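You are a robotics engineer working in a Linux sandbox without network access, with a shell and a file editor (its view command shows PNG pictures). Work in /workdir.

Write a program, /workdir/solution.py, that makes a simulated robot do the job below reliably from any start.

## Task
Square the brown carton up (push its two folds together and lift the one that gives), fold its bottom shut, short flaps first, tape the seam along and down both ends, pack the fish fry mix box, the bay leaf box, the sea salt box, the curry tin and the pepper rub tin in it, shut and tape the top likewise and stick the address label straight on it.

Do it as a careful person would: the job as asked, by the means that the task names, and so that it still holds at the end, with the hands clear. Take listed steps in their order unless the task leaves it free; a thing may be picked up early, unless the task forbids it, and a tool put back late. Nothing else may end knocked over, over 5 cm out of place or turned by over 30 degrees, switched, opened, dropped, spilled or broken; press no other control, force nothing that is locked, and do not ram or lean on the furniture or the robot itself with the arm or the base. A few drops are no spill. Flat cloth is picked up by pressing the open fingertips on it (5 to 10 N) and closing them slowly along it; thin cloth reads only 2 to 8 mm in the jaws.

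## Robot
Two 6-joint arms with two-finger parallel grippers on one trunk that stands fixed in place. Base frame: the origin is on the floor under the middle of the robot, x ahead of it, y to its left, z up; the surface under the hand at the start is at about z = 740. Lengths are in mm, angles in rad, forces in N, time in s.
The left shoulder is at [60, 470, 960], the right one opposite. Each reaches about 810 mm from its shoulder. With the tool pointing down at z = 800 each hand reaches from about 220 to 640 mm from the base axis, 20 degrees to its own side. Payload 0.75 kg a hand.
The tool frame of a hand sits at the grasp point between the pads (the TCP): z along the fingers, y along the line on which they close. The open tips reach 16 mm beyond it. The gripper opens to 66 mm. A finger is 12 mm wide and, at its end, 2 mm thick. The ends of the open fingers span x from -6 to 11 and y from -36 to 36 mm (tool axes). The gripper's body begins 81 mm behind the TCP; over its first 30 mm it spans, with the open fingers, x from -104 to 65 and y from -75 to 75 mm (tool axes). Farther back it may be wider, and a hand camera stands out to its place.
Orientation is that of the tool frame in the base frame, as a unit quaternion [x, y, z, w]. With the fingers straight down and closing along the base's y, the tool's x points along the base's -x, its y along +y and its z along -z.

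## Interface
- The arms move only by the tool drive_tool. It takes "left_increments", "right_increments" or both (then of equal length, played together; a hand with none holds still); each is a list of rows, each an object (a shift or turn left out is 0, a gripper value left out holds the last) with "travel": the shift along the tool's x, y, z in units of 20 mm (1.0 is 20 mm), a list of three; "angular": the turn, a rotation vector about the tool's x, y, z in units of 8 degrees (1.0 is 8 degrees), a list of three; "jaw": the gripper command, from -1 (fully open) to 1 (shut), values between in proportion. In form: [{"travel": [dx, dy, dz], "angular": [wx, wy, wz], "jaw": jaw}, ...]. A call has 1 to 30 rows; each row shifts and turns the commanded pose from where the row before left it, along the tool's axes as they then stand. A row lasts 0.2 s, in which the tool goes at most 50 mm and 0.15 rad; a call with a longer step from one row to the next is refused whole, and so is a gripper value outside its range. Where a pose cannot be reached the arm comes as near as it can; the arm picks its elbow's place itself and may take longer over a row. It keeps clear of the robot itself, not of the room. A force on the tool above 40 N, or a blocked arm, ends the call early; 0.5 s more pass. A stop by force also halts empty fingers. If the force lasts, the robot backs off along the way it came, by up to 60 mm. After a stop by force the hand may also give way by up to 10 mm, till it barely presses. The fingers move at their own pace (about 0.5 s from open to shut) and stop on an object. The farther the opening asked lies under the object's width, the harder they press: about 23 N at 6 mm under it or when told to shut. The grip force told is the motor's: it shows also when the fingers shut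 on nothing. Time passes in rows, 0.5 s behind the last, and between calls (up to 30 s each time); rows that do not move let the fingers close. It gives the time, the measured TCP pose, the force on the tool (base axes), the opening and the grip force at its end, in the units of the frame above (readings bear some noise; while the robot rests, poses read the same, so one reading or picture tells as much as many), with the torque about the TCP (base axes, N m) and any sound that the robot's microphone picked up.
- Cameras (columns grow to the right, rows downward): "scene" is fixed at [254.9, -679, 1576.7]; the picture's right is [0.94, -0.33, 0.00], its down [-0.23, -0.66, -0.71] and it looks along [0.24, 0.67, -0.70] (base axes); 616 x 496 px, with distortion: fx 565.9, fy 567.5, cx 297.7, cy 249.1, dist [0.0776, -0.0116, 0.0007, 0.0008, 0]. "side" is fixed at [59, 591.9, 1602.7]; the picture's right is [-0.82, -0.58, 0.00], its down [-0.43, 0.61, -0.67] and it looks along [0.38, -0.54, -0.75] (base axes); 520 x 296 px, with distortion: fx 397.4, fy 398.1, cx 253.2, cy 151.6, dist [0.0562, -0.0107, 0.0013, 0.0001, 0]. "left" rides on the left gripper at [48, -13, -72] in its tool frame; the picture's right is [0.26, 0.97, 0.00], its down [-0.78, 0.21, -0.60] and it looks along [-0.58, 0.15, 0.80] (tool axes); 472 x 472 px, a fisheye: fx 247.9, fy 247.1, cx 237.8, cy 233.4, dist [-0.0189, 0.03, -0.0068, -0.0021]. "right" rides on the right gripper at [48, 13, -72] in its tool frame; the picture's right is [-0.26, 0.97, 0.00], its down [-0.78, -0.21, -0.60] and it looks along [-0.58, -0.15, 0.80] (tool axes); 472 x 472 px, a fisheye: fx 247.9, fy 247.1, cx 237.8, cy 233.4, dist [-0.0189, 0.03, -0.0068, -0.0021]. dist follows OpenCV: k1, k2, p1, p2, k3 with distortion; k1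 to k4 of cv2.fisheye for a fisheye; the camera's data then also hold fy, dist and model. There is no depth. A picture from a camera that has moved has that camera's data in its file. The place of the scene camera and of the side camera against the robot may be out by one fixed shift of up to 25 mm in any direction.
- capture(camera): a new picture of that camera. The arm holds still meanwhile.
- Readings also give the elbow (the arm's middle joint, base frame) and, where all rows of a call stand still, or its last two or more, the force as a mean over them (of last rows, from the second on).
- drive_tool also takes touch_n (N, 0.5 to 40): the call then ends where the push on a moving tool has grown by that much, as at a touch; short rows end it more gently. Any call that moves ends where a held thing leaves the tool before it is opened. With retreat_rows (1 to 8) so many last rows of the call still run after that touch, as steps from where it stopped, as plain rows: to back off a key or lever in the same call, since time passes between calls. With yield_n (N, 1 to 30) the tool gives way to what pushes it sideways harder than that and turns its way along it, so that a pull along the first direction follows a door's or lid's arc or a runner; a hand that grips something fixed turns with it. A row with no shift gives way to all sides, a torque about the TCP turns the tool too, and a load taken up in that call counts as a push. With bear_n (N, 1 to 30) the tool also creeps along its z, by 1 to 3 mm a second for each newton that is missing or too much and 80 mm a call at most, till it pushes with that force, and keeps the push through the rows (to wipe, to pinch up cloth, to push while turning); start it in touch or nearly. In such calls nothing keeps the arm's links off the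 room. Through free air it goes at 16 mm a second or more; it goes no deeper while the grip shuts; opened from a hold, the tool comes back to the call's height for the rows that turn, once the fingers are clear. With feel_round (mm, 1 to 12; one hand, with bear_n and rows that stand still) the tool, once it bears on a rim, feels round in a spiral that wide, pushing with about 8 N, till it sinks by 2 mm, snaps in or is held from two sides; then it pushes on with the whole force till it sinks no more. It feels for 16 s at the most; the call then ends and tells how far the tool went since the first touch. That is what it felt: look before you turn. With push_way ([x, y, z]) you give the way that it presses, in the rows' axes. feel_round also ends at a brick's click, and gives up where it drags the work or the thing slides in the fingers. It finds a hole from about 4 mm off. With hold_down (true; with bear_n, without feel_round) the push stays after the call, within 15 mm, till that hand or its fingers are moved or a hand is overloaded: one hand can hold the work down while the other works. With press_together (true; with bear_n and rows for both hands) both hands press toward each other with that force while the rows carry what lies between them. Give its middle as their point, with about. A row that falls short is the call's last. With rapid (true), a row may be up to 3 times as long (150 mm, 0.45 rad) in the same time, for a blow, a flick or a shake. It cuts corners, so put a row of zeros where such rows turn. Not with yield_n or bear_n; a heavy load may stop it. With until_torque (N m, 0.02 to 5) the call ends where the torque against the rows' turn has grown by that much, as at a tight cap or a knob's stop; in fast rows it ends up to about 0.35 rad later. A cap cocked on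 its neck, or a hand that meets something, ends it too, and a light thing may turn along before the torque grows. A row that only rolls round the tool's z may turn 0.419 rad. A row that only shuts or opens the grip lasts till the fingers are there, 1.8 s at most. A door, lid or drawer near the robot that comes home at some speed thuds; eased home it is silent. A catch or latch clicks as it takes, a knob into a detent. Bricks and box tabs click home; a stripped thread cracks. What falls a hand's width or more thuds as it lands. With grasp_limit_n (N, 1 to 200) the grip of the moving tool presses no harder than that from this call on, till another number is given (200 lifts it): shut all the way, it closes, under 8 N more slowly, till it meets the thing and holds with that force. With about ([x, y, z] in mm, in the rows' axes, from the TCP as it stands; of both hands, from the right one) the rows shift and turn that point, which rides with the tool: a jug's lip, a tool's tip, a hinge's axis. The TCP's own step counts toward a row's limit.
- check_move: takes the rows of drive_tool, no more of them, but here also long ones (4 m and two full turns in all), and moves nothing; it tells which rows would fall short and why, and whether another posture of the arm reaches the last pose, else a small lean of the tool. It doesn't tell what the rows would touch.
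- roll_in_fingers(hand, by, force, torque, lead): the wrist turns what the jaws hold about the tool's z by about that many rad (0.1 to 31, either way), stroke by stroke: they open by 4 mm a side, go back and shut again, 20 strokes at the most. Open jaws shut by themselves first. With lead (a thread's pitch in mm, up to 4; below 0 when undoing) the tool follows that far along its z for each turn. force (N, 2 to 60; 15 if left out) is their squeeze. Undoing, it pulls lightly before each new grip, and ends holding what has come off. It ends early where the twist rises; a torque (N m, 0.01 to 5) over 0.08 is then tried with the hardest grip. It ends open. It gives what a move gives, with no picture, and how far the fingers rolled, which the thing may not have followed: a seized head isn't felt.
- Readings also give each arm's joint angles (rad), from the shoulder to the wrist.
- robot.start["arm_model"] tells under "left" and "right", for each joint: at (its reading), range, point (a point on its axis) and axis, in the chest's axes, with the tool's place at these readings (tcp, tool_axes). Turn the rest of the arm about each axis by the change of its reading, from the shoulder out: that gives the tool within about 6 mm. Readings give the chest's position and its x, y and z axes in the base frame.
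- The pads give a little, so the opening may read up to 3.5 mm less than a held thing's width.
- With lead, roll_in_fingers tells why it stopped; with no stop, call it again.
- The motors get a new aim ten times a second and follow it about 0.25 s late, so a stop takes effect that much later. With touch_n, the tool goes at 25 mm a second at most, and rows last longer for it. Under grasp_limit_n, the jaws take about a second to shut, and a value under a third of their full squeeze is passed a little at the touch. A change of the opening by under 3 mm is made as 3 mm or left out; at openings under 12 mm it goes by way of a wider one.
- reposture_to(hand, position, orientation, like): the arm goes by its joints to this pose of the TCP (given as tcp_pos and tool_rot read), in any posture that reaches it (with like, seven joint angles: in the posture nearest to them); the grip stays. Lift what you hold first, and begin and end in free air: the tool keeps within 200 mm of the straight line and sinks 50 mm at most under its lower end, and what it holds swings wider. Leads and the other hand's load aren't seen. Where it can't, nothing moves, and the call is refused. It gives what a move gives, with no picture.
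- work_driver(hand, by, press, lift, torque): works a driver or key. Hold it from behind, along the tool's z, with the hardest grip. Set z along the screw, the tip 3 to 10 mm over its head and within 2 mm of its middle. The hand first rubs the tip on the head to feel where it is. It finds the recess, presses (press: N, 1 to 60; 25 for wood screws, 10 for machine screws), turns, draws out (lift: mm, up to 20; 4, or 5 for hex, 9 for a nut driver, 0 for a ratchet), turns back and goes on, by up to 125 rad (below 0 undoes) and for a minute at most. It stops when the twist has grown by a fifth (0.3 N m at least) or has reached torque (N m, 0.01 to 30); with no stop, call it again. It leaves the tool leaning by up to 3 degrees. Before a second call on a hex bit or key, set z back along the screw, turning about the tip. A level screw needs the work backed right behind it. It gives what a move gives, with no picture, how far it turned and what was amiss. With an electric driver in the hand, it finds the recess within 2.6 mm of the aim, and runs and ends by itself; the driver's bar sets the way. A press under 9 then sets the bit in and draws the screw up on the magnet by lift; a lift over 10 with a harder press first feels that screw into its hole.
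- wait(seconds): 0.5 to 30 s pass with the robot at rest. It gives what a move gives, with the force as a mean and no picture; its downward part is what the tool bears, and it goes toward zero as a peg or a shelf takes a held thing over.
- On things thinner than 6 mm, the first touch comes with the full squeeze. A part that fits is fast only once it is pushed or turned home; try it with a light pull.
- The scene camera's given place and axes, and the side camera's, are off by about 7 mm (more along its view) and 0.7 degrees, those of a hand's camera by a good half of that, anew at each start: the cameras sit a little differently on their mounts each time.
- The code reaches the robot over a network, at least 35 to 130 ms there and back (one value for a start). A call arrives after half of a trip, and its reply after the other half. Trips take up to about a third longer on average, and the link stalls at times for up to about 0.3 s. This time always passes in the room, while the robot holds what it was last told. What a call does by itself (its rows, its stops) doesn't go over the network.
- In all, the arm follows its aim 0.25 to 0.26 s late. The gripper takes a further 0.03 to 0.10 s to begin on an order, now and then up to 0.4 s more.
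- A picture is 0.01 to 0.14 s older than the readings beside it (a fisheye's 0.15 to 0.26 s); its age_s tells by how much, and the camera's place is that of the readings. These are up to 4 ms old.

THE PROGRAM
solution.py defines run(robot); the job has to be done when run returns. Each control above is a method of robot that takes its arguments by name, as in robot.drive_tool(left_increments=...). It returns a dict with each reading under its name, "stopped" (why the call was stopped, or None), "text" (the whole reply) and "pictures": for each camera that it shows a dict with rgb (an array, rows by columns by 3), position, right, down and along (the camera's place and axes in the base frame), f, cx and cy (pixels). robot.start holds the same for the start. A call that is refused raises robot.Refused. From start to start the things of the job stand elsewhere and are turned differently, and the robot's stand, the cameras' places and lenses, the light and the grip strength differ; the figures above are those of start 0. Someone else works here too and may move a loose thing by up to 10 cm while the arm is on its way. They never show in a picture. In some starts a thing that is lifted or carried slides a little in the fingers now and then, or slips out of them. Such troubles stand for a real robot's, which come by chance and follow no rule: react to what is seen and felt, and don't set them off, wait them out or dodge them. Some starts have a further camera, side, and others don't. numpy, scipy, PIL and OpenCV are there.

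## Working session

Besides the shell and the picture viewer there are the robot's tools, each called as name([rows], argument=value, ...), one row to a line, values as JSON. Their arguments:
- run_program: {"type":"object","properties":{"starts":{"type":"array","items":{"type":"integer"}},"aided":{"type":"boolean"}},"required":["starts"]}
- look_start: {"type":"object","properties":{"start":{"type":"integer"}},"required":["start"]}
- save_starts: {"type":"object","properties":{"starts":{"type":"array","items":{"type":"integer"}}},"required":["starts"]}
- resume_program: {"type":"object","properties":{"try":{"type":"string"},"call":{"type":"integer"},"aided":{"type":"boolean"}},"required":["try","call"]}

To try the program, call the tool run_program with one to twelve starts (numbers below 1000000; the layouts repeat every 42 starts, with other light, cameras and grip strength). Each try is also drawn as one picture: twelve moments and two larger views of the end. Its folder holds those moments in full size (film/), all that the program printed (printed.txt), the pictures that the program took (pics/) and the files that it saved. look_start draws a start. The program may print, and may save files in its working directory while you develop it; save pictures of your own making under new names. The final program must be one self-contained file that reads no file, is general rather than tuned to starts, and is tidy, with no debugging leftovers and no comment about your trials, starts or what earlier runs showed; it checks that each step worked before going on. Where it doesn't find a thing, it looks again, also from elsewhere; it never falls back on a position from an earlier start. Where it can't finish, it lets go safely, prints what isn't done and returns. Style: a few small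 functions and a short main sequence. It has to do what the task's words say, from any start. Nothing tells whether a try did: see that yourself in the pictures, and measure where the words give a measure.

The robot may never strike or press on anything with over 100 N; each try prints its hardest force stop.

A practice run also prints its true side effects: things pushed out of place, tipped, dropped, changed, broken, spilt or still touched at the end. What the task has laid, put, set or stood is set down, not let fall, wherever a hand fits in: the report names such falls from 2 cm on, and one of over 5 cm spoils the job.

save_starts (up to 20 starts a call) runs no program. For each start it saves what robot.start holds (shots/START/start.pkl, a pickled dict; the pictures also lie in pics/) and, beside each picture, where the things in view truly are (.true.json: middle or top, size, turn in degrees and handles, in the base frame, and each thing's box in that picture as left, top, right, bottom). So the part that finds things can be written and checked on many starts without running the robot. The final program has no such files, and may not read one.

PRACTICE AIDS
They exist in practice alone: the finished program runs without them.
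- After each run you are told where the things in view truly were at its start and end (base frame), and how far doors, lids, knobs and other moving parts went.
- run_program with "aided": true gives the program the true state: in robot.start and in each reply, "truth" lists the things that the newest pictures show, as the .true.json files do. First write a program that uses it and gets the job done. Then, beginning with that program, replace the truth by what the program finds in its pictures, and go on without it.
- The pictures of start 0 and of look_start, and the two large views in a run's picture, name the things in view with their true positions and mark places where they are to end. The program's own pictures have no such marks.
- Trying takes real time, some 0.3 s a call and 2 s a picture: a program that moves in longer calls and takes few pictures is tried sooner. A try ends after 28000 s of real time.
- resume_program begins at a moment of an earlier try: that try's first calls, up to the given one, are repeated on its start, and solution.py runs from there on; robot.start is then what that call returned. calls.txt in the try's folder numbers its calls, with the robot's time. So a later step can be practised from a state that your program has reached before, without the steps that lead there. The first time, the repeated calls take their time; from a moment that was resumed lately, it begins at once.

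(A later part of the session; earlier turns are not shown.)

run_program(starts=[255,264,296,299,301,312,318,322,326,334], aided=true)

```text
start 255: the program ran to its end; ended at 1156 s after 775 calls; force stops 0; side effects: none; picture: runs/117_start255/film.png
truly, at the start (base frame, mm): brown carton middle [299.0, -49.0, 742.0], turned -77.0 degrees; fish fry mix box middle [338.0, 365.0, 772.0], turned 6.0 degrees; brown carton inside top [255.0, -58.0, 828.0], turned -77.0 degrees; bay leaf box middle [292.0, 263.0, 767.0], turned 6.0 degrees; sea salt box middle [400.0, 173.0, 769.0], turned 6.0 degrees; curry tin middle [397.0, 268.0, 772.0], turned 3.0 degrees; pepper rub tin middle [295.0, 168.0, 772.0], turned 3.0 degrees; address label middle [640.0, -507.0, 815.0], turned -81.0 degrees; brown carton back wall middle [336.0, -214.0, 752.0], turned to 178.0 degrees (shut 90.0, open 0.0); brown carton back top flap middle [427.0, -194.0, 752.0], turned to 0.0 degrees (shut 90.0, open 0.0); brown carton left wall middle [291.0, -14.0, 749.0], turned to 2.0 degrees (shut 90.0, open 0.0); brown carton front top flap middle [390.0, -28.0, 742.0], turned to 0.0 degrees (shut 90.0, open 0.0); brown carton left top flap middle [379.0, 5.0, 749.0], turned to 0.0 degrees (shut 90.0, open 0.0); brown carton back bottom flap middle [244.0, -235.0, 752.0], turned to 0.0 degrees (shut 90.0, open 0.0); brown carton front bottom flap middle [207.0, -69.0, 742.0], turned to 0.0 degrees (shut 90.0, open 0.0); brown carton left bottom flap middle [203.0, -34.0, 749.0], turned to 0.0 degrees (shut 90.0, open 0.0)
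truly, at the end (base frame, mm): brown carton middle [432.0, -35.0, 792.0], turned -39.0 degrees; fish fry mix box middle [392.0, -156.0, 767.0], turned 140.0 degrees; brown carton inside top [377.0, -102.0, 748.0], turned -39.0 degrees; bay leaf box middle [361.0, -28.0, 762.0], turned -41.0 degrees; sea salt box middle [309.0, -85.0, 765.0], turned -39.0 degrees; curry tin middle [463.0, -119.0, 767.0], turned 97.0 degrees; pepper rub tin middle [419.0, -71.0, 765.0], turned 89.0 degrees; address label middle [345.0, -131.0, 845.0], turned 51.0 degrees; brown carton left top flap middle [316.0, -53.0, 839.0], turned to 89.9 degrees (shut 90.0, open 0.0); brown carton left wall middle [283.0, -25.0, 792.0], turned to 89.8 degrees (shut 90.0, open 0.0); brown carton front top flap middle [404.0, -69.0, 843.0], turned to 90.2 degrees (shut 90.0, open 0.0); brown carton back top flap middle [349.0, -136.0, 843.0], turned to 90.1 degrees (shut 90.0, open 0.0); brown carton back wall middle [322.0, -170.0, 792.0], turned to 90.2 degrees (shut 90.0, open 0.0); brown carton right top flap middle [438.0, -153.0, 839.0], turned to 89.9 degrees (shut 90.0, open 0.0); brown carton left bottom flap middle [316.0, -53.0, 745.0], turned to 89.7 degrees (shut 90.0, open 0.0); brown carton right wall middle [471.0, -180.0, 792.0], turned to 89.8 degrees (shut 90.0, open 0.0)
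truly, parts that move: brown carton back wall turns from 90 (shut) to 0 (open) degrees: 178 at the start, 45 to 178 on the way, 90.2 at the end; brown carton back top flap turns from 90 (shut) to 0 (open) degrees: 0 at the start, -0.8 to 90.3 on the way, 90.1 at the end; brown carton left wall turns from 90 (shut) to 0 (open) degrees: 2 at the start, 2 to 135 on the way, 89.8 at the end; brown carton front top flap turns from 90 (shut) to 0 (open) degrees: 0 at the start, -4.3 to 90.3 on the way, 90.2 at the end; brown carton left top flap turns from 90 (shut) to 0 (open) degrees: 0 at the start, -1 to 90 on the way, 89.9 at the end; brown carton back bottom flap turns from 90 (shut) to 0 (open) degrees: 0 at the start, 0 to 90.3 on the way, 90 at the end; brown carton front bottom flap turns from 90 (shut) to 0 (open) degrees: 0 at the start, 0 to 90.3 on the way, 90 at the end; brown carton left bottom flap turns from 90 (shut) to 0 (open) degrees: 0 at the start, 0 to 90 on the way, 89.7 at the end

start 264: the program ran to its end; ended at 1078 s after 720 calls; force stops 0; side effects: none; picture: runs/117_start264/film.png
truly, at the start (base frame, mm): brown carton middle [295.0, 97.0, 742.0], turned -66.0 degrees; fish fry mix box middle [358.0, 442.0, 772.0], turned 98.0 degrees; brown carton inside top [255.0, 79.0, 828.0], turned -66.0 degrees; bay leaf box middle [462.0, 401.0, 767.0], turned 98.0 degrees; sea salt box middle [547.0, 512.0, 769.0], turned 98.0 degrees; curry tin middle [453.0, 506.0, 772.0], turned 95.0 degrees; pepper rub tin middle [557.0, 408.0, 772.0], turned 95.0 degrees; address label middle [603.0, -293.0, 815.0], turned -76.0 degrees; brown carton back wall middle [365.0, -57.0, 752.0], turned to 178.0 degrees (shut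 90.0, open 0.0); brown carton back bottom flap middle [279.0, -96.0, 752.0], turned to 0.0 degrees (shut 90.0, open 0.0); brown carton front bottom flap middle [210.0, 59.0, 742.0], turned to 0.0 degrees (shut 90.0, open 0.0); brown carton left wall middle [281.0, 129.0, 749.0], turned to 2.0 degrees (shut 90.0, open 0.0); brown carton left bottom flap middle [199.0, 93.0, 749.0], turned to 0.0 degrees (shut 90.0, open 0.0); seasoning board middle [453.0, 450.0, 746.0], turned 95.0 degrees; brown carton back top flap middle [450.0, -19.0, 752.0], turned to 0.0 degrees (shut 90.0, open 0.0); brown carton front top flap middle [381.0, 136.0, 742.0], turned to 0.0 degrees (shut 90.0, open 0.0)
truly, at the end (base frame, mm): brown carton middle [432.0, 78.0, 792.0], turned -39.0 degrees; fish fry mix box middle [398.0, -49.0, 767.0], turned -42.0 degrees; brown carton inside top [377.0, 11.0, 748.0], turned -39.0 degrees; bay leaf box middle [358.0, 83.0, 762.0], turned 140.0 degrees; sea salt box middle [314.0, 21.0, 765.0], turned -39.0 degrees; curry tin middle [414.0, 39.0, 765.0], turned -178.0 degrees; pepper rub tin middle [463.0, -8.0, 767.0], turned 4.0 degrees; address label middle [343.0, -17.0, 845.0], turned 51.0 degrees; brown carton left top flap middle [316.0, 61.0, 839.0], turned to 89.9 degrees (shut 90.0, open 0.0); brown carton left wall middle [283.0, 88.0, 792.0], turned to 89.8 degrees (shut 90.0, open 0.0); brown carton back top flap middle [350.0, -23.0, 843.0], turned to 90.0 degrees (shut 90.0, open 0.0); brown carton front top flap middle [405.0, 45.0, 843.0], turned to 90.2 degrees (shut 90.0, open 0.0); brown carton back wall middle [322.0, -56.0, 792.0], turned to 90.2 degrees (shut 90.0, open 0.0); brown carton right top flap middle [438.0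, -39.0, 839.0], turned to 89.9 degrees (shut 90.0, open 0.0); red tape gun middle [360.0, -254.0, 769.0], turned -14.0 degrees; brown carton left bottom flap middle [316.0, 61.0, 745.0], turned to 89.7 degrees (shut 90.0, open 0.0)
truly, parts that move: brown carton back wall turns from 90 (shut) to 0 (open) degrees: 178 at the start, 45 to 178 on the way, 90.2 at the end; brown carton back bottom flap turns from 90 (shut) to 0 (open) degrees: 0 at the start, 0 to 90.3 on the way, 90 at the end; brown carton front bottom flap turns from 90 (shut) to 0 (open) degrees: 0 at the start, 0 to 90.3 on the way, 90 at the end; brown carton left wall turns from 90 (shut) to 0 (open) degrees: 2 at the start, 2 to 135 on the way, 89.8 at the end; brown carton left bottom flap turns from 90 (shut) to 0 (open) degrees: 0 at the start, 0 to 90 on the way, 89.7 at the end; brown carton back top flap turns from 90 (shut) to 0 (open) degrees: 0 at the start, -0.7 to 90.3 on the way, 90 at the end; brown carton front top flap turns from 90 (shut) to 0 (open) degrees: 0 at the start, -4.8 to 90.3 on the way, 90.2 at the end; brown carton left top flap turns from 90 (shut) to 0 (open) degrees: 0 at the start, -1 to 90 on the way, 89.9 at the end

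start 296: the program ran to its end; ended at 1051 s after 675 calls; force stops 0; side effects: none; picture: runs/117_start296/film.png
truly, at the start (base frame, mm): brown carton middle [353.0, -15.0, 742.0], turned -93.0 degrees; fish fry mix box middle [380.0, 367.0, 772.0], turned 103.0 degrees; brown carton inside top [308.0, -12.0, 828.0], turned -93.0 degrees; bay leaf box middle [487.0, 334.0, 767.0], turned 103.0 degrees; sea salt box middle [563.0, 452.0, 769.0], turned 103.0 degrees; curry tin middle [469.0, 438.0, 772.0], turned 100.0 degrees; pepper rub tin middle [580.0, 348.0, 772.0], turned 100.0 degrees; address label middle [698.0, -395.0, 815.0], turned -73.0 degrees; brown carton left bottom flap middle [265.0, 26.0, 749.0], turned to 0.0 degrees (shut 90.0, open 0.0); brown carton front bottom flap middle [259.0, -9.0, 742.0], turned to 0.0 degrees (shut 90.0, open 0.0); brown carton left wall middle [355.0, 20.0, 749.0], turned to 2.0 degrees (shut 90.0, open 0.0); seasoning board middle [473.0, 383.0, 746.0], turned 100.0 degrees; brown carton back bottom flap middle [249.0, -179.0, 752.0], turned to 0.0 degrees (shut 90.0, open 0.0); brown carton back wall middle [343.0, -184.0, 752.0], turned to 178.0 degrees (shut 90.0, open 0.0); brown carton left top flap middle [445.0, 15.0, 749.0], turned to 0.0 degrees (shut 90.0, open 0.0); brown carton front top flap middle [447.0, -20.0, 742.0], turned to 0.0 degrees (shut 90.0, open 0.0)
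truly, at the end (base frame, mm): brown carton middle [444.0, -45.0, 792.0], turned -40.0 degrees; fish fry mix box middle [401.0, -165.0, 767.0], turned -42.0 degrees; brown carton inside top [389.0, -111.0, 748.0], turned -40.0 degrees; bay leaf box middle [363.0, -34.0, 762.0], turned 137.0 degrees; sea salt box middle [319.0, -93.0, 765.0], turned -39.0 degrees; curry tin middle [427.0, -81.0, 763.0], turned -177.0 degrees; pepper rub tin middle [468.0, -125.0, 767.0], turned 10.0 degrees; address label middle [357.0, -141.0, 845.0], turned 51.0 degrees; brown carton left top flap middle [329.0, -61.0, 839.0], turned to 89.9 degrees (shut 90.0, open 0.0); brown carton left wall middle [295.0, -34.0, 792.0], turned to 89.6 degrees (shut 90.0, open 0.0); brown carton front top flap middle [417.0, -78.0, 843.0], turned to 90.2 degrees (shut 90.0, open 0.0); brown carton back top flap middle [362.0, -146.0, 843.0], turned to 90.1 degrees (shut 90.0, open 0.0); brown carton back wall middle [334.0, -179.0, 792.0], turned to 90.4 degrees (shut 90.0, open 0.0); brown carton right top flap middle [449.0, -162.0, 839.0], turned to 89.9 degrees (shut 90.0, open 0.0); brown carton left bottom flap middle [329.0, -61.0, 745.0], turned to 89.7 degrees (shut 90.0, open 0.0); red tape gun middle [444.0, -380.0, 769.0], turned -21.0 degrees
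truly, parts that move: brown carton left bottom flap turns from 90 (shut) to 0 (open) degrees: 0 at the start, 0 to 90 on the way, 89.7 at the end; brown carton front bottom flap turns from 90 (shut) to 0 (open) degrees: 0 at the start, 0 to 90.3 on the way, 90 at the end; brown carton left wall turns from 90 (shut) to 0 (open) degrees: 2 at the start, 2 to 135 on the way, 89.6 at the end; brown carton back bottom flap turns from 90 (shut) to 0 (open) degrees: 0 at the start, 0 to 90.3 on the way, 90 at the end; brown carton back wall turns from 90 (shut) to 0 (open) degrees: 178 at the start, 45 to 178 on the way, 90.4 at the end; brown carton left top flap turns from 90 (shut) to 0 (open) degrees: 0 at the start, -0.9 to 90 on the way, 89.9 at the end; brown carton front top flap turns from 90 (shut) to 0 (open) degrees: 0 at the start, -3.9 to 90.3 on the way, 90.2 at the end; brown carton back top flap turns from 90 (shut) to 0 (open) degrees: 0 at the start, -1 to 90.3 on the way, 90.1 at the end

start 299: the program ran to its end; ended at 1281 s after 828 calls; force stops 0; side effects: none; picture: runs/117_start299/film.png
truly, at the start (base frame, mm): brown carton middle [484.0, -39.0, 742.0], turned -86.0 degrees; fish fry mix box middle [521.0, 288.0, 772.0], turned 99.0 degrees; brown carton inside top [440.0, -42.0, 828.0], turned -86.0 degrees; bay leaf box middle [625.0, 249.0, 767.0], turned 99.0 degrees; sea salt box middle [709.0, 361.0, 769.0], turned 99.0 degrees; curry tin middle [614.0, 353.0, 772.0], turned 96.0 degrees; pepper rub tin middle [720.0, 257.0, 772.0], turned 96.0 degrees; address label middle [728.0, -403.0, 815.0], turned -65.0 degrees; seasoning board middle [615.0, 298.0, 746.0], turned 96.0 degrees; brown carton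 front bottom flap middle [391.0, -45.0, 742.0], turned to 0.0 degrees (shut 90.0, open 0.0); brown carton left bottom flap middle [392.0, -10.0, 749.0], turned to 0.0 degrees (shut 90.0, open 0.0); brown carton back bottom flap middle [402.0, -215.0, 752.0], turned to 0.0 degrees (shut 90.0, open 0.0); brown carton left wall middle [482.0, -4.0, 749.0], turned to 2.0 degrees (shut 90.0, open 0.0); brown carton right bottom flap middle [408.0, -250.0, 745.0], turned to -0.0 degrees (shut 90.0, open 0.0); brown carton left top flap middle [572.0, 2.0, 749.0], turned to 0.0 degrees (shut 90.0, open 0.0); brown carton back wall middle [496.0, -209.0, 752.0], turned to 178.0 degrees (shut 90.0, open 0.0)
truly, at the end (base frame, mm): brown carton middle [437.0, -49.0, 792.0], turned -35.0 degrees; fish fry mix box middle [403.0, -171.0, 767.0], turned 143.0 degrees; brown carton inside top [387.0, -120.0, 748.0], turned -35.0 degrees; bay leaf box middle [358.0, -44.0, 762.0], turned -39.0 degrees; sea salt box middle [315.0, -107.0, 765.0], turned -37.0 degrees; curry tin middle [424.0, -85.0, 765.0], turned 75.0 degrees; pepper rub tin middle [472.0, -124.0, 767.0], turned 46.0 degrees; address label middle [356.0, -152.0, 845.0], turned 56.0 degrees; brown carton left top flap middle [323.0, -75.0, 839.0], turned to 89.9 degrees (shut 90.0, open 0.0); brown carton left wall middle [287.0, -51.0, 792.0], turned to 89.8 degrees (shut 90.0, open 0.0); brown carton back top flap middle [362.0, -156.0, 843.0], turned to 90.0 degrees (shut 90.0, open 0.0); brown carton front top flap middle [412.0, -85.0, 843.0], turned to 90.1 degrees (shut 90.0, open 0.0); brown carton back wall middle [338.0, -192.0, 792.0], turned to 90.2 degrees (shut 90.0, open 0.0); brown carton right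 top flap middle [452.0, -166.0, 839.0], turned to 89.9 degrees (shut 90.0, open 0.0); brown carton left bottom flap middle [323.0, -75.0, 745.0], turned to 89.7 degrees (shut 90.0, open 0.0); brown carton back bottom flap middle [362.0, -156.0, 742.0], turned to 90.0 degrees (shut 90.0, open 0.0)
truly, parts that move: brown carton front bottom flap turns from 90 (shut) to 0 (open) degrees: 0 at the start, 0 to 90.3 on the way, 90 at the end; brown carton left bottom flap turns from 90 (shut) to 0 (open) degrees: 0 at the start, 0 to 90 on the way, 89.7 at the end; brown carton back bottom flap turns from 90 (shut) to 0 (open) degrees: 0 at the start, 0 to 90.3 on the way, 90 at the end; brown carton left wall turns from 90 (shut) to 0 (open) degrees: 2 at the start, 2 to 135 on the way, 89.8 at the end; brown carton right bottom flap turns from 90 (shut) to 0 (open) degrees: -0 at the start, -0 to 90 on the way, 89.7 at the end; brown carton left top flap turns from 90 (shut) to 0 (open) degrees: 0 at the start, -0.4 to 90 on the way, 89.9 at the end; brown carton back wall turns from 90 (shut) to 0 (open) degrees: 178 at the start, 45 to 178 on the way, 90.2 at the end; brown carton right wall turns from 90 (shut) to 0 (open) degrees: 2 at the start, 2 to 135 on the way, 89.8 at the end

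start 301: the program ran to its end; ended at 1054 s after 706 calls; force stops 0; side effects: none; picture: runs/117_start301/film.png
truly, at the start (base frame, mm): brown carton middle [432.0, 47.0, 742.0], turned -105.0 degrees; fish fry mix box middle [500.0, 342.0, 772.0], turned 103.0 degrees; brown carton inside top [389.0, 58.0, 828.0], turned -105.0 degrees; bay leaf box middle [607.0, 311.0, 767.0], turned 103.0 degrees; sea salt box middle [682.0, 429.0, 769.0], turned 103.0 degrees; curry tin middle [589.0, 414.0, 772.0], turned 100.0 degrees; pepper rub tin middle [701.0, 325.0, 772.0], turned 100.0 degrees; address label middle [753.0, -397.0, 815.0], turned -80.0 degrees; brown carton back bottom flap middle [299.0, -94.0, 752.0], turned to 0.0 degrees (shut 90.0, open 0.0); brown carton front bottom flap middle [342.0, 71.0, 742.0], turned to 0.0 degrees (shut 90.0, open 0.0); brown carton back wall middle [389.0, -118.0, 752.0], turned to 178.0 degrees (shut 90.0, open 0.0); brown carton left bottom flap middle [354.0, 104.0, 749.0], turned to 0.0 degrees (shut 90.0, open 0.0); brown carton left wall middle [441.0, 81.0, 749.0], turned to 2.0 degrees (shut 90.0, open 0.0); brown carton right bottom flap middle [294.0, -129.0, 745.0], turned to -0.0 degrees (shut 90.0, open 0.0); brown carton right wall middle [380.0, -152.0, 745.0], turned to 2.0 degrees (shut 90.0, open 0.0); brown carton back top flap middle [480.0, -141.0, 752.0], turned to 0.0 degrees (shut 90.0, open 0.0)
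truly, at the end (base frame, mm): brown carton middle [453.0, -34.0, 792.0], turned -41.0 degrees; fish fry mix box middle [414.0, -156.0, 767.0], turned 137.0 degrees; brown carton inside top [397.0, -100.0, 748.0], turned -41.0 degrees; bay leaf box middle [379.0, -24.0, 762.0], turned -41.0 degrees; sea salt box middle [331.0, -82.0, 765.0], turned -40.0 degrees; curry tin middle [433.0, -69.0, 763.0], turned 47.0 degrees; pepper rub tin middle [478.0, -113.0, 767.0], turned 75.0 degrees; address label middle [363.0, -134.0, 845.0], turned 51.0 degrees; brown carton left top flap middle [337.0, -49.0, 839.0], turned to 89.9 degrees (shut 90.0, open 0.0); brown carton left wall middle [305.0, -21.0, 792.0], turned to 89.7 degrees (shut 90.0, open 0.0); brown carton back top flap middle [369.0, -134.0, 843.0], turned to 90.1 degrees (shut 90.0, open 0.0); brown carton front top flap middle [425.0, -67.0, 843.0], turned to 90.2 degrees (shut 90.0, open 0.0); brown carton back wall middle [341.0, -167.0, 792.0], turned to 90.3 degrees (shut 90.0, open 0.0); brown carton right top flap middle [457.0, -152.0, 839.0], turned to 89.9 degrees (shut 90.0, open 0.0); brown carton left bottom flap middle [337.0, -49.0, 745.0], turned to 89.7 degrees (shut 90.0, open 0.0); red tape gun middle [433.0, -390.0, 769.0], turned 5.0 degrees
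truly, parts that move: brown carton back bottom flap turns from 90 (shut) to 0 (open) degrees: 0 at the start, 0 to 90.3 on the way, 90 at the end; brown carton front bottom flap turns from 90 (shut) to 0 (open) degrees: 0 at the start, 0 to 90.3 on the way, 90 at the end; brown carton back wall turns from 90 (shut) to 0 (open) degrees: 178 at the start, 45 to 178 on the way, 90.3 at the end; brown carton left bottom flap turns from 90 (shut) to 0 (open) degrees: 0 at the start, 0 to 90 on the way, 89.7 at the end; brown carton left wall turns from 90 (shut) to 0 (open) degrees: 2 at the start, 2 to 135 on the way, 89.7 at the end; brown carton right bottom flap turns from 90 (shut) to 0 (open) degrees: -0 at the start, -0 to 90 on the way, 89.7 at the end; brown carton right wall turns from 90 (shut) to 0 (open) degrees: 2 at the start, 2 to 135 on the way, 89.7 at the end; brown carton back top flap turns from 90 (shut) to 0 (open) degrees: 0 at the start, -0.9 to 90.3 on the way, 90.1 at the end

start 312: the program ran to its end; ended at 1478 s after 947 calls; force stops 0; side effects: none; picture: runs/117_start312/film.png
truly, at the start (base frame, mm): brown carton middle [445.0, -45.0, 742.0], turned -90.0 degrees; fish fry mix box middle [419.0, 379.0, 772.0], turned 3.0 degrees; brown carton inside top [400.0, -45.0, 828.0], turned -90.0 degrees; bay leaf box middle [369.0, 279.0, 767.0], turned 3.0 degrees; sea salt box middle [472.0, 184.0, 769.0], turned 3.0 degrees; curry tin middle [474.0, 279.0, 772.0], turned 0.0 degrees; pepper rub tin middle [367.0, 184.0, 772.0], turned 0.0 degrees; address label middle [689.0, -430.0, 815.0], turned -90.0 degrees; brown carton front bottom flap middle [351.0, -45.0, 742.0], turned to 0.0 degrees (shut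 90.0, open 0.0); brown carton left bottom flap middle [355.0, -10.0, 749.0], turned to 0.0 degrees (shut 90.0, open 0.0); brown carton back bottom flap middle [351.0, -215.0, 752.0], turned to 0.0 degrees (shut 90.0, open 0.0); brown carton left wall middle [445.0, -10.0, 749.0], turned to 2.0 degrees (shut 90.0, open 0.0); brown carton back wall middle [445.0, -215.0, 752.0], turned to 178.0 degrees (shut 90.0, open 0.0); seasoning board middle [419.0, 284.0, 746.0], turned 0.0 degrees; brown carton right wall middle [445.0, -250.0, 745.0], turned to 2.0 degrees (shut 90.0, open 0.0); brown carton left top flap middle [535.0, -10.0, 749.0], turned to 0.0 degrees (shut 90.0, open 0.0)
truly, at the end (base frame, mm): brown carton middle [440.0, -36.0, 792.0], turned -33.0 degrees; fish fry mix box middle [412.0, -158.0, 767.0], turned -36.0 degrees; brown carton inside top [393.0, -108.0, 748.0], turned -33.0 degrees; bay leaf box middle [360.0, -36.0, 762.0], turned -33.0 degrees; sea salt box middle [320.0, -99.0, 765.0], turned -31.0 degrees; curry tin middle [477.0, -113.0, 767.0], turned -80.0 degrees; address label middle [363.0, -135.0, 845.0], turned 58.0 degrees; brown carton left top flap middle [327.0, -66.0, 839.0], turned to 89.8 degrees (shut 90.0, open 0.0); brown carton left wall middle [291.0, -42.0, 792.0], turned to 89.5 degrees (shut 90.0, open 0.0); brown carton back top flap middle [370.0, -146.0, 843.0], turned to 89.9 degrees (shut 90.0, open 0.0); brown carton front top flap middle [416.0, -72.0, 843.0], turned to 90.1 degrees (shut 90.0, open 0.0); brown carton back wall middle [346.0, -182.0, 792.0], turned to 90.5 degrees (shut 90.0, open 0.0); brown carton right top flap middle [459.0, -152.0, 839.0], turned to 89.8 degrees (shut 90.0, open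 0.0); brown carton left bottom flap middle [327.0, -66.0, 745.0], turned to 89.7 degrees (shut 90.0, open 0.0); brown carton back bottom flap middle [370.0, -146.0, 742.0], turned to 90.0 degrees (shut 90.0, open 0.0); brown carton front bottom flap middle [416.0, -72.0, 742.0], turned to 90.0 degrees (shut 90.0, open 0.0)
truly, parts that move: brown carton front bottom flap turns from 90 (shut) to 0 (open) degrees: 0 at the start, 0 to 90.3 on the way, 90 at the end; brown carton left bottom flap turns from 90 (shut) to 0 (open) degrees: 0 at the start, 0 to 90 on the way, 89.7 at the end; brown carton back bottom flap turns from 90 (shut) to 0 (open) degrees: 0 at the start, 0 to 90.3 on the way, 90 at the end; brown carton left wall turns from 90 (shut) to 0 (open) degrees: 2 at the start, 2 to 135 on the way, 89.5 at the end; brown carton back wall turns from 90 (shut) to 0 (open) degrees: 178 at the start, 45 to 178 on the way, 90.5 at the end; brown carton right wall turns from 90 (shut) to 0 (open) degrees: 2 at the start, 2 to 135 on the way, 89.5 at the end; brown carton left top flap turns from 90 (shut) to 0 (open) degrees: 0 at the start, -0.7 to 90 on the way, 89.8 at the end; brown carton right top flap turns from 90 (shut) to 0 (open) degrees: -0 at the start, -0 to 90 on the way, 89.8 at the end

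start 318: the program ran to its end; ended at 1077 s after 710 calls; force stops 0; side effects: bay leaf box was let fall 2 cm into its place; picture: runs/117_start318/film.png
truly, at the start (base frame, mm): fish fry mix box middle [604.0, 224.0, 772.0], turned -96.0 degrees; brown carton inside top [400.0, -95.0, 828.0], turned -90.0 degrees; bay leaf box middle [513.0, 289.0, 767.0], turned -96.0 degrees; sea salt box middle [403.0, 203.0, 769.0], turned -96.0 degrees; curry tin middle [496.0, 186.0, 772.0], turned -99.0 degrees; pepper rub tin middle [420.0, 306.0, 772.0], turned -99.0 degrees; address label middle [689.0, -480.0, 815.0], turned -90.0 degrees; brown carton front bottom flap middle [351.0, -95.0, 742.0], turned to 0.0 degrees (shut 90.0, open 0.0); brown carton left bottom flap middle [355.0, -60.0, 749.0], turned to 0.0 degrees (shut 90.0, open 0.0); brown carton back bottom flap middle [351.0, -265.0, 752.0], turned to 0.0 degrees (shut 90.0, open 0.0); brown carton left wall middle [445.0, -60.0, 749.0], turned to 2.0 degrees (shut 90.0, open 0.0); brown carton right bottom flap middle [355.0, -300.0, 745.0], turned to -0.0 degrees (shut 90.0, open 0.0); brown carton back wall middle [445.0, -265.0, 752.0], turned to 178.0 degrees (shut 90.0, open 0.0); brown carton right wall middle [445.0, -300.0, 745.0], turned to 2.0 degrees (shut 90.0, open 0.0); brown carton left top flap middle [535.0, -60.0, 749.0], turned to 0.0 degrees (shut 90.0, open 0.0); brown carton front top flap middle [539.0, -95.0, 742.0], turned to 0.0 degrees (shut 90.0, open 0.0)
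truly, at the end (base frame, mm): brown carton middle [458.0, -35.0, 792.0], turned -40.0 degrees; fish fry mix box middle [417.0, -162.0, 767.0], turned -41.0 degrees; brown carton inside top [402.0, -101.0, 748.0], turned -40.0 degrees; bay leaf box middle [384.0, -29.0, 762.0], turned 138.0 degrees; sea salt box middle [334.0, -91.0, 765.0], turned 142.0 degrees; curry tin middle [491.0, -120.0, 767.0], turned -48.0 degrees; pepper rub tin middle [442.0, -76.0, 765.0], turned -5.0 degrees; address label middle [365.0, -133.0, 845.0], turned 52.0 degrees; brown carton left top flap middle [342.0, -51.0, 839.0], turned to 89.9 degrees (shut 90.0, open 0.0); brown carton left wall middle [309.0, -24.0, 792.0], turned to 89.6 degrees (shut 90.0, open 0.0); brown carton back top flap middle [375.0, -135.0, 843.0], turned to 90.0 degrees (shut 90.0, open 0.0); brown carton front top flap middle [430.0, -68.0, 843.0], turned to 90.2 degrees (shut 90.0, open 0.0); brown carton back wall middle [347.0, -169.0, 792.0], turned to 90.4 degrees (shut 90.0, open 0.0); brown carton left bottom flap middle [342.0, -51.0, 745.0], turned to 89.7 degrees (shut 90.0, open 0.0); brown carton right top flap middle [463.0, -152.0, 839.0], turned to 89.9 degrees (shut 90.0, open 0.0); brown carton back bottom flap middle [375.0, -135.0, 742.0], turned to 90.0 degrees (shut 90.0, open 0.0)
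truly, parts that move: brown carton front bottom flap turns from 90 (shut) to 0 (open) degrees: 0 at the start, -1.2 to 90.3 on the way, 90.1 at the end; brown carton left bottom flap turns from 90 (shut) to 0 (open) degrees: 0 at the start, 0 to 90 on the way, 89.7 at the end; brown carton back bottom flap turns from 90 (shut) to 0 (open) degrees: 0 at the start, -1.2 to 90.3 on the way, 90 at the end; brown carton left wall turns from 90 (shut) to 0 (open) degrees: 2 at the start, 2 to 132.7 on the way, 89.6 at the end; brown carton right bottom flap turns from 90 (shut) to 0 (open) degrees: -0 at the start, -0 to 90 on the way, 89.7 at the end; brown carton back wall turns from 90 (shut) to 0 (open) degrees: 178 at the start, 47.3 to 178 on the way, 90.4 at the end; brown carton right wall turns from 90 (shut) to 0 (open) degrees: 2 at the start, 2 to 132.7 on the way, 89.6 at the end; brown carton left top flap turns from 90 (shut) to 0 (open) degrees: 0 at the start, -0.5 to 90 on the way, 89.9 at the end

start 322: the program ran to its end; ended at 1080 s after 727 calls; force stops 0; side effects: none; picture: runs/117_start322/film.png
truly, at the start (base frame, mm): brown carton middle [480.0, 38.0, 742.0], turned -98.0 degrees; fish fry mix box middle [527.0, 392.0, 772.0], turned 79.0 degrees; brown carton inside top [436.0, 45.0, 828.0], turned -98.0 degrees; bay leaf box middle [612.0, 320.0, 767.0], turned 79.0 degrees; sea salt box middle [729.0, 397.0, 769.0], turned 79.0 degrees; curry tin middle [637.0, 422.0, 772.0], turned 76.0 degrees; pepper rub tin middle [704.0, 295.0, 772.0], turned 76.0 degrees; address label middle [697.0, -360.0, 815.0], turned -81.0 degrees; brown carton back bottom flap middle [362.0, -116.0, 752.0], turned to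 0.0 degrees (shut 90.0, open 0.0); brown carton back wall middle [455.0, -130.0, 752.0], turned to 178.0 degrees (shut 90.0, open 0.0); brown carton front bottom flap middle [387.0, 52.0, 742.0], turned to 0.0 degrees (shut 90.0, open 0.0); brown carton left bottom flap middle [396.0, 86.0, 749.0], turned to 0.0 degrees (shut 90.0, open 0.0); brown carton left wall middle [485.0, 73.0, 749.0], turned to 2.0 degrees (shut 90.0, open 0.0); brown carton back top flap middle [548.0, -143.0, 752.0], turned to 0.0 degrees (shut 90.0, open 0.0); seasoning board middle [619.0, 370.0, 746.0], turned 76.0 degrees; brown carton front top flap middle [573.0, 25.0, 742.0], turned to 0.0 degrees (shut 90.0, open 0.0)
truly, at the end (base frame, mm): brown carton middle [459.0, -5.0, 792.0], turned -39.0 degrees; fish fry mix box middle [420.0, -123.0, 767.0], turned -42.0 degrees; brown carton inside top [404.0, -73.0, 748.0], turned -39.0 degrees; bay leaf box middle [377.0, 4.0, 762.0], turned -40.0 degrees; sea salt box middle [336.0, -53.0, 765.0], turned 142.0 degrees; curry tin middle [440.0, -38.0, 763.0], turned 42.0 degrees; pepper rub tin middle [488.0, -81.0, 767.0], turned 61.0 degrees; address label middle [374.0, -103.0, 845.0], turned 52.0 degrees; brown carton left top flap middle [343.0, -23.0, 839.0], turned to 89.9 degrees (shut 90.0, open 0.0); brown carton left wall middle [310.0, 4.0, 792.0], turned to 89.8 degrees (shut 90.0, open 0.0); brown carton front top flap middle [432.0, -39.0, 843.0], turned to 90.2 degrees (shut 90.0, open 0.0); brown carton back top flap middle [377.0, -107.0, 843.0], turned to 89.9 degrees (shut 90.0, open 0.0); brown carton back wall middle [350.0, -141.0, 792.0], turned to 90.2 degrees (shut 90.0, open 0.0); brown carton right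 top flap middle [465.0, -123.0, 839.0], turned to 89.9 degrees (shut 90.0, open 0.0); brown carton left bottom flap middle [343.0, -23.0, 745.0], turned to 89.7 degrees (shut 90.0, open 0.0); red tape gun middle [460.0, -335.0, 769.0], turned -5.0 degrees
truly, parts that move: brown carton back bottom flap turns from 90 (shut) to 0 (open) degrees: 0 at the start, 0 to 90.3 on the way, 90 at the end; brown carton back wall turns from 90 (shut) to 0 (open) degrees: 178 at the start, 45 to 178 on the way, 90.2 at the end; brown carton front bottom flap turns from 90 (shut) to 0 (open) degrees: 0 at the start, 0 to 90.3 on the way, 90 at the end; brown carton left bottom flap turns from 90 (shut) to 0 (open) degrees: 0 at the start, 0 to 90 on the way, 89.7 at the end; brown carton left wall turns from 90 (shut) to 0 (open) degrees: 2 at the start, 2 to 135 on the way, 89.8 at the end; brown carton back top flap turns from 90 (shut) to 0 (open) degrees: 0 at the start, -0.1 to 90.3 on the way, 89.9 at the end; brown carton front top flap turns from 90 (shut) to 0 (open) degrees: 0 at the start, -5.5 to 90.3 on the way, 90.2 at the end; brown carton left top flap turns from 90 (shut) to 0 (open) degrees: 0 at the start, -0.9 to 90 on the way, 89.9 at the end

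start 326: the program ran to its end; ended at 1056 s after 712 calls; force stops 0; side effects: none; picture: runs/117_start326/film.png
truly, at the start (base frame, mm): brown carton middle [395.0, -45.0, 742.0], turned -90.0 degrees; fish fry mix box middle [458.0, 175.0, 772.0], turned 180.0 degrees; brown carton inside top [350.0, -45.0, 828.0], turned -90.0 degrees; bay leaf box middle [514.0, 272.0, 767.0], turned 180.0 degrees; sea salt box middle [417.0, 373.0, 769.0], turned 180.0 degrees; curry tin middle [409.0, 278.0, 772.0], turned 177.0 degrees; pepper rub tin middle [522.0, 367.0, 772.0], turned 177.0 degrees; address label middle [639.0, -430.0, 815.0], turned -90.0 degrees; seasoning board middle [464.0, 270.0, 746.0], turned 177.0 degrees; brown carton front bottom flap middle [301.0, -45.0, 742.0], turned to 0.0 degrees (shut 90.0, open 0.0); brown carton left bottom flap middle [305.0, -10.0, 749.0], turned to 0.0 degrees (shut 90.0, open 0.0); brown carton back bottom flap middle [301.0, -215.0, 752.0], turned to 0.0 degrees (shut 90.0, open 0.0); brown carton left wall middle [395.0, -10.0, 749.0], turned to 2.0 degrees (shut 90.0, open 0.0); brown carton back wall middle [395.0, -215.0, 752.0], turned to 178.0 degrees (shut 90.0, open 0.0); brown carton right bottom flap middle [305.0, -250.0, 745.0], turned to -0.0 degrees (shut 90.0, open 0.0); brown carton right wall middle [395.0, -250.0, 745.0], turned to 2.0 degrees (shut 90.0, open 0.0)
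truly, at the end (base frame, mm): brown carton middle [444.0, -37.0, 792.0], turned -39.0 degrees; fish fry mix box middle [408.0, -154.0, 767.0], turned -38.0 degrees; brown carton inside top [390.0, -104.0, 748.0], turned -39.0 degrees; bay leaf box middle [368.0, -29.0, 762.0], turned -41.0 degrees; sea salt box middle [321.0, -86.0, 765.0], turned 142.0 degrees; curry tin middle [427.0, -66.0, 763.0], turned 62.0 degrees; pepper rub tin middle [470.0, -111.0, 767.0], turned -158.0 degrees; address label middle [356.0, -127.0, 845.0], turned 52.0 degrees; brown carton left top flap middle [329.0, -55.0, 839.0], turned to 89.9 degrees (shut 90.0, open 0.0); brown carton left wall middle [295.0, -28.0, 792.0], turned to 89.7 degrees (shut 90.0, open 0.0); brown carton back top flap middle [363.0, -139.0, 843.0], turned to 90.0 degrees (shut 90.0, open 0.0); brown carton front top flap middle [417.0, -70.0, 843.0], turned to 90.2 degrees (shut 90.0, open 0.0); brown carton back wall middle [336.0, -172.0, 792.0], turned to 90.3 degrees (shut 90.0, open 0.0); brown carton right top flap middle [451.0, -154.0, 839.0], turned to 89.9 degrees (shut 90.0, open 0.0); brown carton left bottom flap middle [329.0, -55.0, 745.0], turned to 89.7 degrees (shut 90.0, open 0.0); brown carton back bottom flap middle [363.0, -139.0, 742.0], turned to 90.0 degrees (shut 90.0, open 0.0)
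truly, parts that move: brown carton front bottom flap turns from 90 (shut) to 0 (open) degrees: 0 at the start, 0 to 90.3 on the way, 90 at the end; brown carton left bottom flap turns from 90 (shut) to 0 (open) degrees: 0 at the start, 0 to 90 on the way, 89.7 at the end; brown carton back bottom flap turns from 90 (shut) to 0 (open) degrees: 0 at the start, 0 to 90.3 on the way, 90 at the end; brown carton left wall turns from 90 (shut) to 0 (open) degrees: 2 at the start, 2 to 135 on the way, 89.7 at the end; brown carton back wall turns from 90 (shut) to 0 (open) degrees: 178 at the start, 45 to 178 on the way, 90.3 at the end; brown carton right bottom flap turns from 90 (shut) to 0 (open) degrees: -0 at the start, -0 to 90 on the way, 89.7 at the end; brown carton right wall turns from 90 (shut) to 0 (open) degrees: 2 at the start, 2 to 135 on the way, 89.7 at the end; brown carton right top flap turns from 90 (shut) to 0 (open) degrees: -0 at the start, -0 to 90 on the way, 89.9 at the end

start 334: the program ran to its end; ended at 1032 s after 654 calls; force stops 0; side effects: none; picture: runs/117_start334/film.png
truly, at the start (base frame, mm): brown carton middle [460.0, -2.0, 742.0], turned -91.0 degrees; fish fry mix box middle [550.0, 395.0, 772.0], turned -29.0 degrees; brown carton inside top [416.0, -1.0, 828.0], turned -91.0 degrees; bay leaf box middle [454.0, 337.0, 767.0], turned -29.0 degrees; sea salt box middle [490.0, 201.0, 769.0], turned -29.0 degrees; curry tin middle [543.0, 281.0, 772.0], turned -32.0 degrees; pepper rub tin middle [402.0, 257.0, 772.0], turned -32.0 degrees; address label middle [741.0, -424.0, 815.0], turned -63.0 degrees; brown carton back bottom flap middle [363.0, -170.0, 752.0], turned to 0.0 degrees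 (shut 90.0, open 0.0); seasoning board middle [499.0, 314.0, 746.0], turned -32.0 degrees; brown carton front bottom flap middle [367.0, 0.0, 742.0], turned to 0.0 degrees (shut 90.0, open 0.0); brown carton left bottom flap middle [371.0, 35.0, 749.0], turned to 0.0 degrees (shut 90.0, open 0.0); brown carton right bottom flap middle [366.0, -205.0, 745.0], turned to -0.0 degrees (shut 90.0, open 0.0); brown carton back wall middle [457.0, -172.0, 752.0], turned to 178.0 degrees (shut 90.0, open 0.0); brown carton left wall middle [461.0, 33.0, 749.0], turned to 2.0 degrees (shut 90.0, open 0.0); brown carton right wall middle [456.0, -207.0, 745.0], turned to 2.0 degrees (shut 90.0, open 0.0)
truly, at the end (base frame, mm): brown carton middle [446.0, -32.0, 792.0], turned -40.0 degrees; fish fry mix box middle [408.0, -157.0, 767.0], turned -42.0 degrees; brown carton inside top [390.0, -98.0, 748.0], turned -40.0 degrees; bay leaf box middle [367.0, -26.0, 762.0], turned -38.0 degrees; sea salt box middle [325.0, -85.0, 765.0], turned -39.0 degrees; curry tin middle [471.0, -114.0, 767.0], turned -102.0 degrees; pepper rub tin middle [425.0, -72.0, 763.0], turned 76.0 degrees; address label middle [363.0, -124.0, 846.0], turned 50.0 degrees; brown carton front top flap middle [418.0, -65.0, 843.0], turned to 90.2 degrees (shut 90.0, open 0.0); brown carton right top flap middle [451.0, -150.0, 839.0], turned to 90.0 degrees (shut 90.0, open 0.0); brown carton back top flap middle [364.0, -134.0, 843.0], turned to 90.0 degrees (shut 90.0, open 0.0); brown carton left top flap middle [331.0, -48.0, 839.0], turned to 89.9 degrees (shut 90.0, open 0.0); brown carton right wall middle [485.0, -178.0, 792.0], turned to 89.1 degrees (shut 90.0, open 0.0); brown carton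 back wall middle [337.0, -167.0, 792.0], turned to 90.9 degrees (shut 90.0, open 0.0); brown carton left wall middle [298.0, -21.0, 792.0], turned to 89.1 degrees (shut 90.0, open 0.0); brown carton front bottom flap middle [418.0, -65.0, 742.0], turned to 90.0 degrees (shut 90.0, open 0.0)
truly, parts that move: brown carton back bottom flap turns from 90 (shut) to 0 (open) degrees: 0 at the start, 0 to 90.3 on the way, 90 at the end; brown carton front bottom flap turns from 90 (shut) to 0 (open) degrees: 0 at the start, 0 to 90.3 on the way, 90 at the end; brown carton left bottom flap turns from 90 (shut) to 0 (open) degrees: 0 at the start, 0 to 90 on the way, 89.7 at the end; brown carton right bottom flap turns from 90 (shut) to 0 (open) degrees: -0 at the start, -0 to 90 on the way, 89.7 at the end; brown carton back wall turns from 90 (shut) to 0 (open) degrees: 178 at the start, 45 to 178 on the way, 90.9 at the end; brown carton left wall turns from 90 (shut) to 0 (open) degrees: 2 at the start, 2 to 135 on the way, 89.1 at the end; brown carton right wall turns from 90 (shut) to 0 (open) degrees: 2 at the start, 2 to 135 on the way, 89.1 at the end; brown carton back top flap turns from 90 (shut) to 0 (open) degrees: 0 at the start, -0.8 to 90.3 on the way, 90 at the end
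```

```bash
cd /workdir && cp final_111.py solution.py; for d in runs/117_*; do echo "## ${d##*/}"; grep -ah "^wall\|Trouble\|FAILED\|Error\|silent True" $d/out.txt | sed 's/ C \[.*//' | cut -c1-230; done
```

```text
## 117_start255
Trouble in looking round: the views of the flat carton do not agree
Trouble in looking round: the views of the flat carton do not agree
wall 288 24F3>20 24F5>19* 19F6>17 14F6>12* 24b>24 42F3>46 42F5>45* 42b>47 | twist [1 0 0]
wall 335 50F3>47* 32F5>28* 27F5>23 22F5>22 17F5>18* 27b>26 | twist [-1 -2  2]
wall 633 24F3>21* 19F4>18 14F4>16 9F4>14 4F4>13 -1F4>7* 9b>12 42F3>47* 42b>47 | twist [ 1  4 -1]
wall 680 50F3>41* 32F5>25* 27F5>24 22F5>24 17F5>21 12F5>15* 22b>17 | twist [-1  3  1]
## 117_start264
wall 199 24F3>20* 19F4>18 14F4>15 9F4>13* 19b>21 42F3>46* 42b>49 | twist [ 1  1 -2]
wall 245 50F3>41* 32F5>25* 27F5>23 22F5>21 17F5>16* 27b>22 | twist [-1  2  1]
wall 554 24F3>23* 19F4>22 14F4>22 9F4>20 4F4>14 -1F4>10* 9b>14 42F3>49* 42b>48 | twist [ 0  3 -2]
wall 601 50F3>43* 32F5>26* 27F5>24 22F5>23 17F5>20 12F5>16* 22b>17 | twist [-1  5  1]
## 117_start296
wall 194 24F3>20* 19F4>16 14F4>15 9F4>11* 19b>23 42F3>39* 42b>47 | twist [ 0  4 -1]
wall 242 50F3>50* 32F5>28* 27F5>27 22F5>23 17F5>21 12F5>19 7F5>13* 17b>13 | twist [0 5 2]
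wall 538 24F3>21* 19F4>19 14F4>18 9F4>16 4F4>13 -1F4>8* 9b>13 42F3>47 42F5>44* 42b>45 | twist [1 2 0]
wall 586 50F3>44* 32F5>28* 27F5>26 22F5>26 17F5>22 12F5>19 7F5>13* 17b>12 | twist [0 4 2]
## 117_start299
wall 201 24F3>20* 19F4>16 14F4>12* 24b>25 42F3>41* 42b>45 | twist [ 0  3 -1]
wall 248 50F3>43* 32F5>26* 27F5>25 22F5>21 17F5>19 12F5>16* 22b>18 | twist [0 3 2]
wall 556 24F3>20* 19F4>17 14F4>16 9F4>16 4F4>14 -1F4>8 -6F4>4 -11F4>-4S* -1b>2 42F3>46S* 42b>47 | twist [ 1  1 -1]
   silent True 18 -5.0
wall 603 50F3>43* 32F5>24* 27F5>22 22F5>22 17F5>20 12F5>14* 22b>15 | twist [-1  3  1]
Trouble in taping the top: the tape is not stuck all along the seam
wall 673 24F3>22* 19F4>21 14F4>17 9F4>16 4F4>13 -1F4>9* 9b>11 42F3>44* 42b>47 | twist [ 1  2 -1]
wall 718 50F3>38* 32F5>20* 27F5>20 22F5>17 17F5>15* 27b>19 | twist [-1  2  2]
## 117_start301
wall 193 24F3>20 24F5>17* 19F6>13* 29b>30 42F3>45* 42b>46 | twist [2 2 0]
wall 238 50F3>44* 32F5>23* 27F5>21 22F5>16* 32b>26 | twist [-2  1  2]
Trouble in packing item 2: the curry tin is not where it was seen
wall 564 24F3>19* 19F4>17 14F4>16 9F4>15 4F4>12 -1F4>8* 9b>11 42F3>43* 42b>47 | twist [2 1 0]
wall 611 50F3>41* 32F5>24* 27F5>21 22F5>18 17F5>17 12F5>15* 22b>14 | twist [-2  3  3]
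## 117_start312
wall 197 24F3>21 24F5>18 24F7>16* 19F8>12* 29b>29 42F3>47 42F5>43 42F7>40* 42b>48 | twist [ 0 -5 -2]
wall 244 50F3>48 50F5>41* 32F7>22* 27F7>19 22F7>15* 32b>23 | twist [-3 -7  4]
wall 552 24F3>21 24F5>16 24F7>13* 19F8>14** 29b>28 42F3>39 42F5>36 42F7>35* 42b>47 | twist [ 0 -4 -1]
   silent True 19 -5.0
wall 601 50F3>38 50F5>34* 32F7>16* 27F7>16 22F7>13 17F7>11 12F7>6 7F7>-0S* 17b>-2 | twist [-4 -6  5]
Trouble in taping the top: the tape is not stuck all along the seam
wall 672 24F3>19 24F5>17 24F7>15* 19F8>15 14F8>14 9F8>10* 19b>19 42F3>46 42F5>42 42F7>39* 42b>46 | twist [-1 -3 -1]
   silent True 18 -5.0
wall 722 50F3>39* 32F5>17* 27F5>14 22F5>10 17F5>10 12F5>8 7F5>5 2F5>-0 -3F5>-5S* 7b>-5 | twist [-1 -7  2]
Trouble in taping the top: the tape is not stuck all along the seam
wall 787 24F3>18 24F5>17 24F7>15* 19F8>13* 29b>26* 42F3>43 42F5>40 42F7>38* 42b>47 | twist [ 0 -4 -2]
wall 834 50F3>48 50F5>49* 32F7>23* 27F7>21 22F7>19 17F7>12* 27b>21 | twist [-4 -5  5]
## 117_start318
Trouble in looking round: a pose is out of reach
wall 205 24F3>20* 19F4>20 14F4>16 9F4>12* 19b>20 42F3>37* 42b>44 | twist [ 1  2 -2]
wall 252 50F3>45* 32F5>27* 27F5>26 22F5>22 17F5>20 12F5>16* 22b>19 | twist [0 2 1]
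Trouble in packing item 5: the sea salt box is not where it was seen
wall 561 24F3>20* 19F4>20 14F4>18 9F4>17 4F4>14 -1F4>9* 9b>14 42F3>46* 42b>49 | twist [ 1  3 -2]
wall 617 50F3>39 50F5>39 50F7>38 50F9>39 50F3>45* 32F5>31* 27F5>29 22F5>28 17F5>25 12F5>18 7F5>15* 17b>15 | twist [-1  6  4]
## 117_start322
wall 192 24F3>19 24F5>16* 19F6>13* 29b>30 42F3>46* 42b>48 | twist [1 1 0]
wall 238 50F3>42* 32F5>24* 27F5>20 22F5>20 17F5>15* 27b>22 | twist [-1  0  2]
Trouble in packing item 1: stopped in row 5 (left hand): the held thing left the tool; the commanded pose is now the measured one
wall 573 24F3>23* 19F4>21 14F4>21 9F4>18 4F4>14 -1F4>9* 9b>14 42F3>38* 42b>47 | twist [1 4 0]
wall 622 50F3>41* 32F5>25* 27F5>25 22F5>22 17F5>19 12F5>16* 22b>17 | twist [-1  3  2]
## 117_start326
wall 194 24F3>28* 19F4>25 14F4>20 9F4>15 4F4>12* 14b>19 42F3>43* 42b>49 | twist [ 1  2 -1]
wall 241 50F3>41* 32F5>23* 27F5>22 22F5>19 17F5>16* 27b>19 | twist [-1  3  1]
Trouble in packing item 1: stopped in row 7 (left hand): the held thing left the tool; the commanded pose is now the measured one
wall 566 24F3>21* 19F4>17 14F4>15 9F4>13 4F4>12 -1F4>9* 9b>14 42F3>49* 42b>49 | twist [ 1  2 -1]
wall 615 50F3>42* 32F5>30* 27F5>30 22F5>28 17F5>23 12F5>17 7F5>14* 17b>14 | twist [0 3 1]
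## 117_start334
wall 201 24F3>27 24F5>24* 19F6>25 14F6>22 9F6>15 4F6>13* 14b>17 42F3>50* 42b>48 | twist [ 0 -5 -3]
wall 254 50F3>49* 32F5>34* 27F5>32 22F5>28 17F5>24 12F5>22 7F5>18* 17b>22 | twist [ 0 -4  2]
wall 544 24F3>21* 19F4>15 14F4>14 9F4>14 4F4>12* 14b>17 42F3>40* 42b>47 | twist [ 0  4 -1]
wall 592 50F3>42* 32F5>28* 27F5>28 22F5>26 17F5>23 12F5>18 7F5>13* 17b>14 | twist [-1  5  1]
Trouble in sticking the label on: the controller broke the call off; the robot may have moved
Trouble in sticking the label on: a pose is out of reach
653 FAILED
ValueError: min() iterable argument is empty
```

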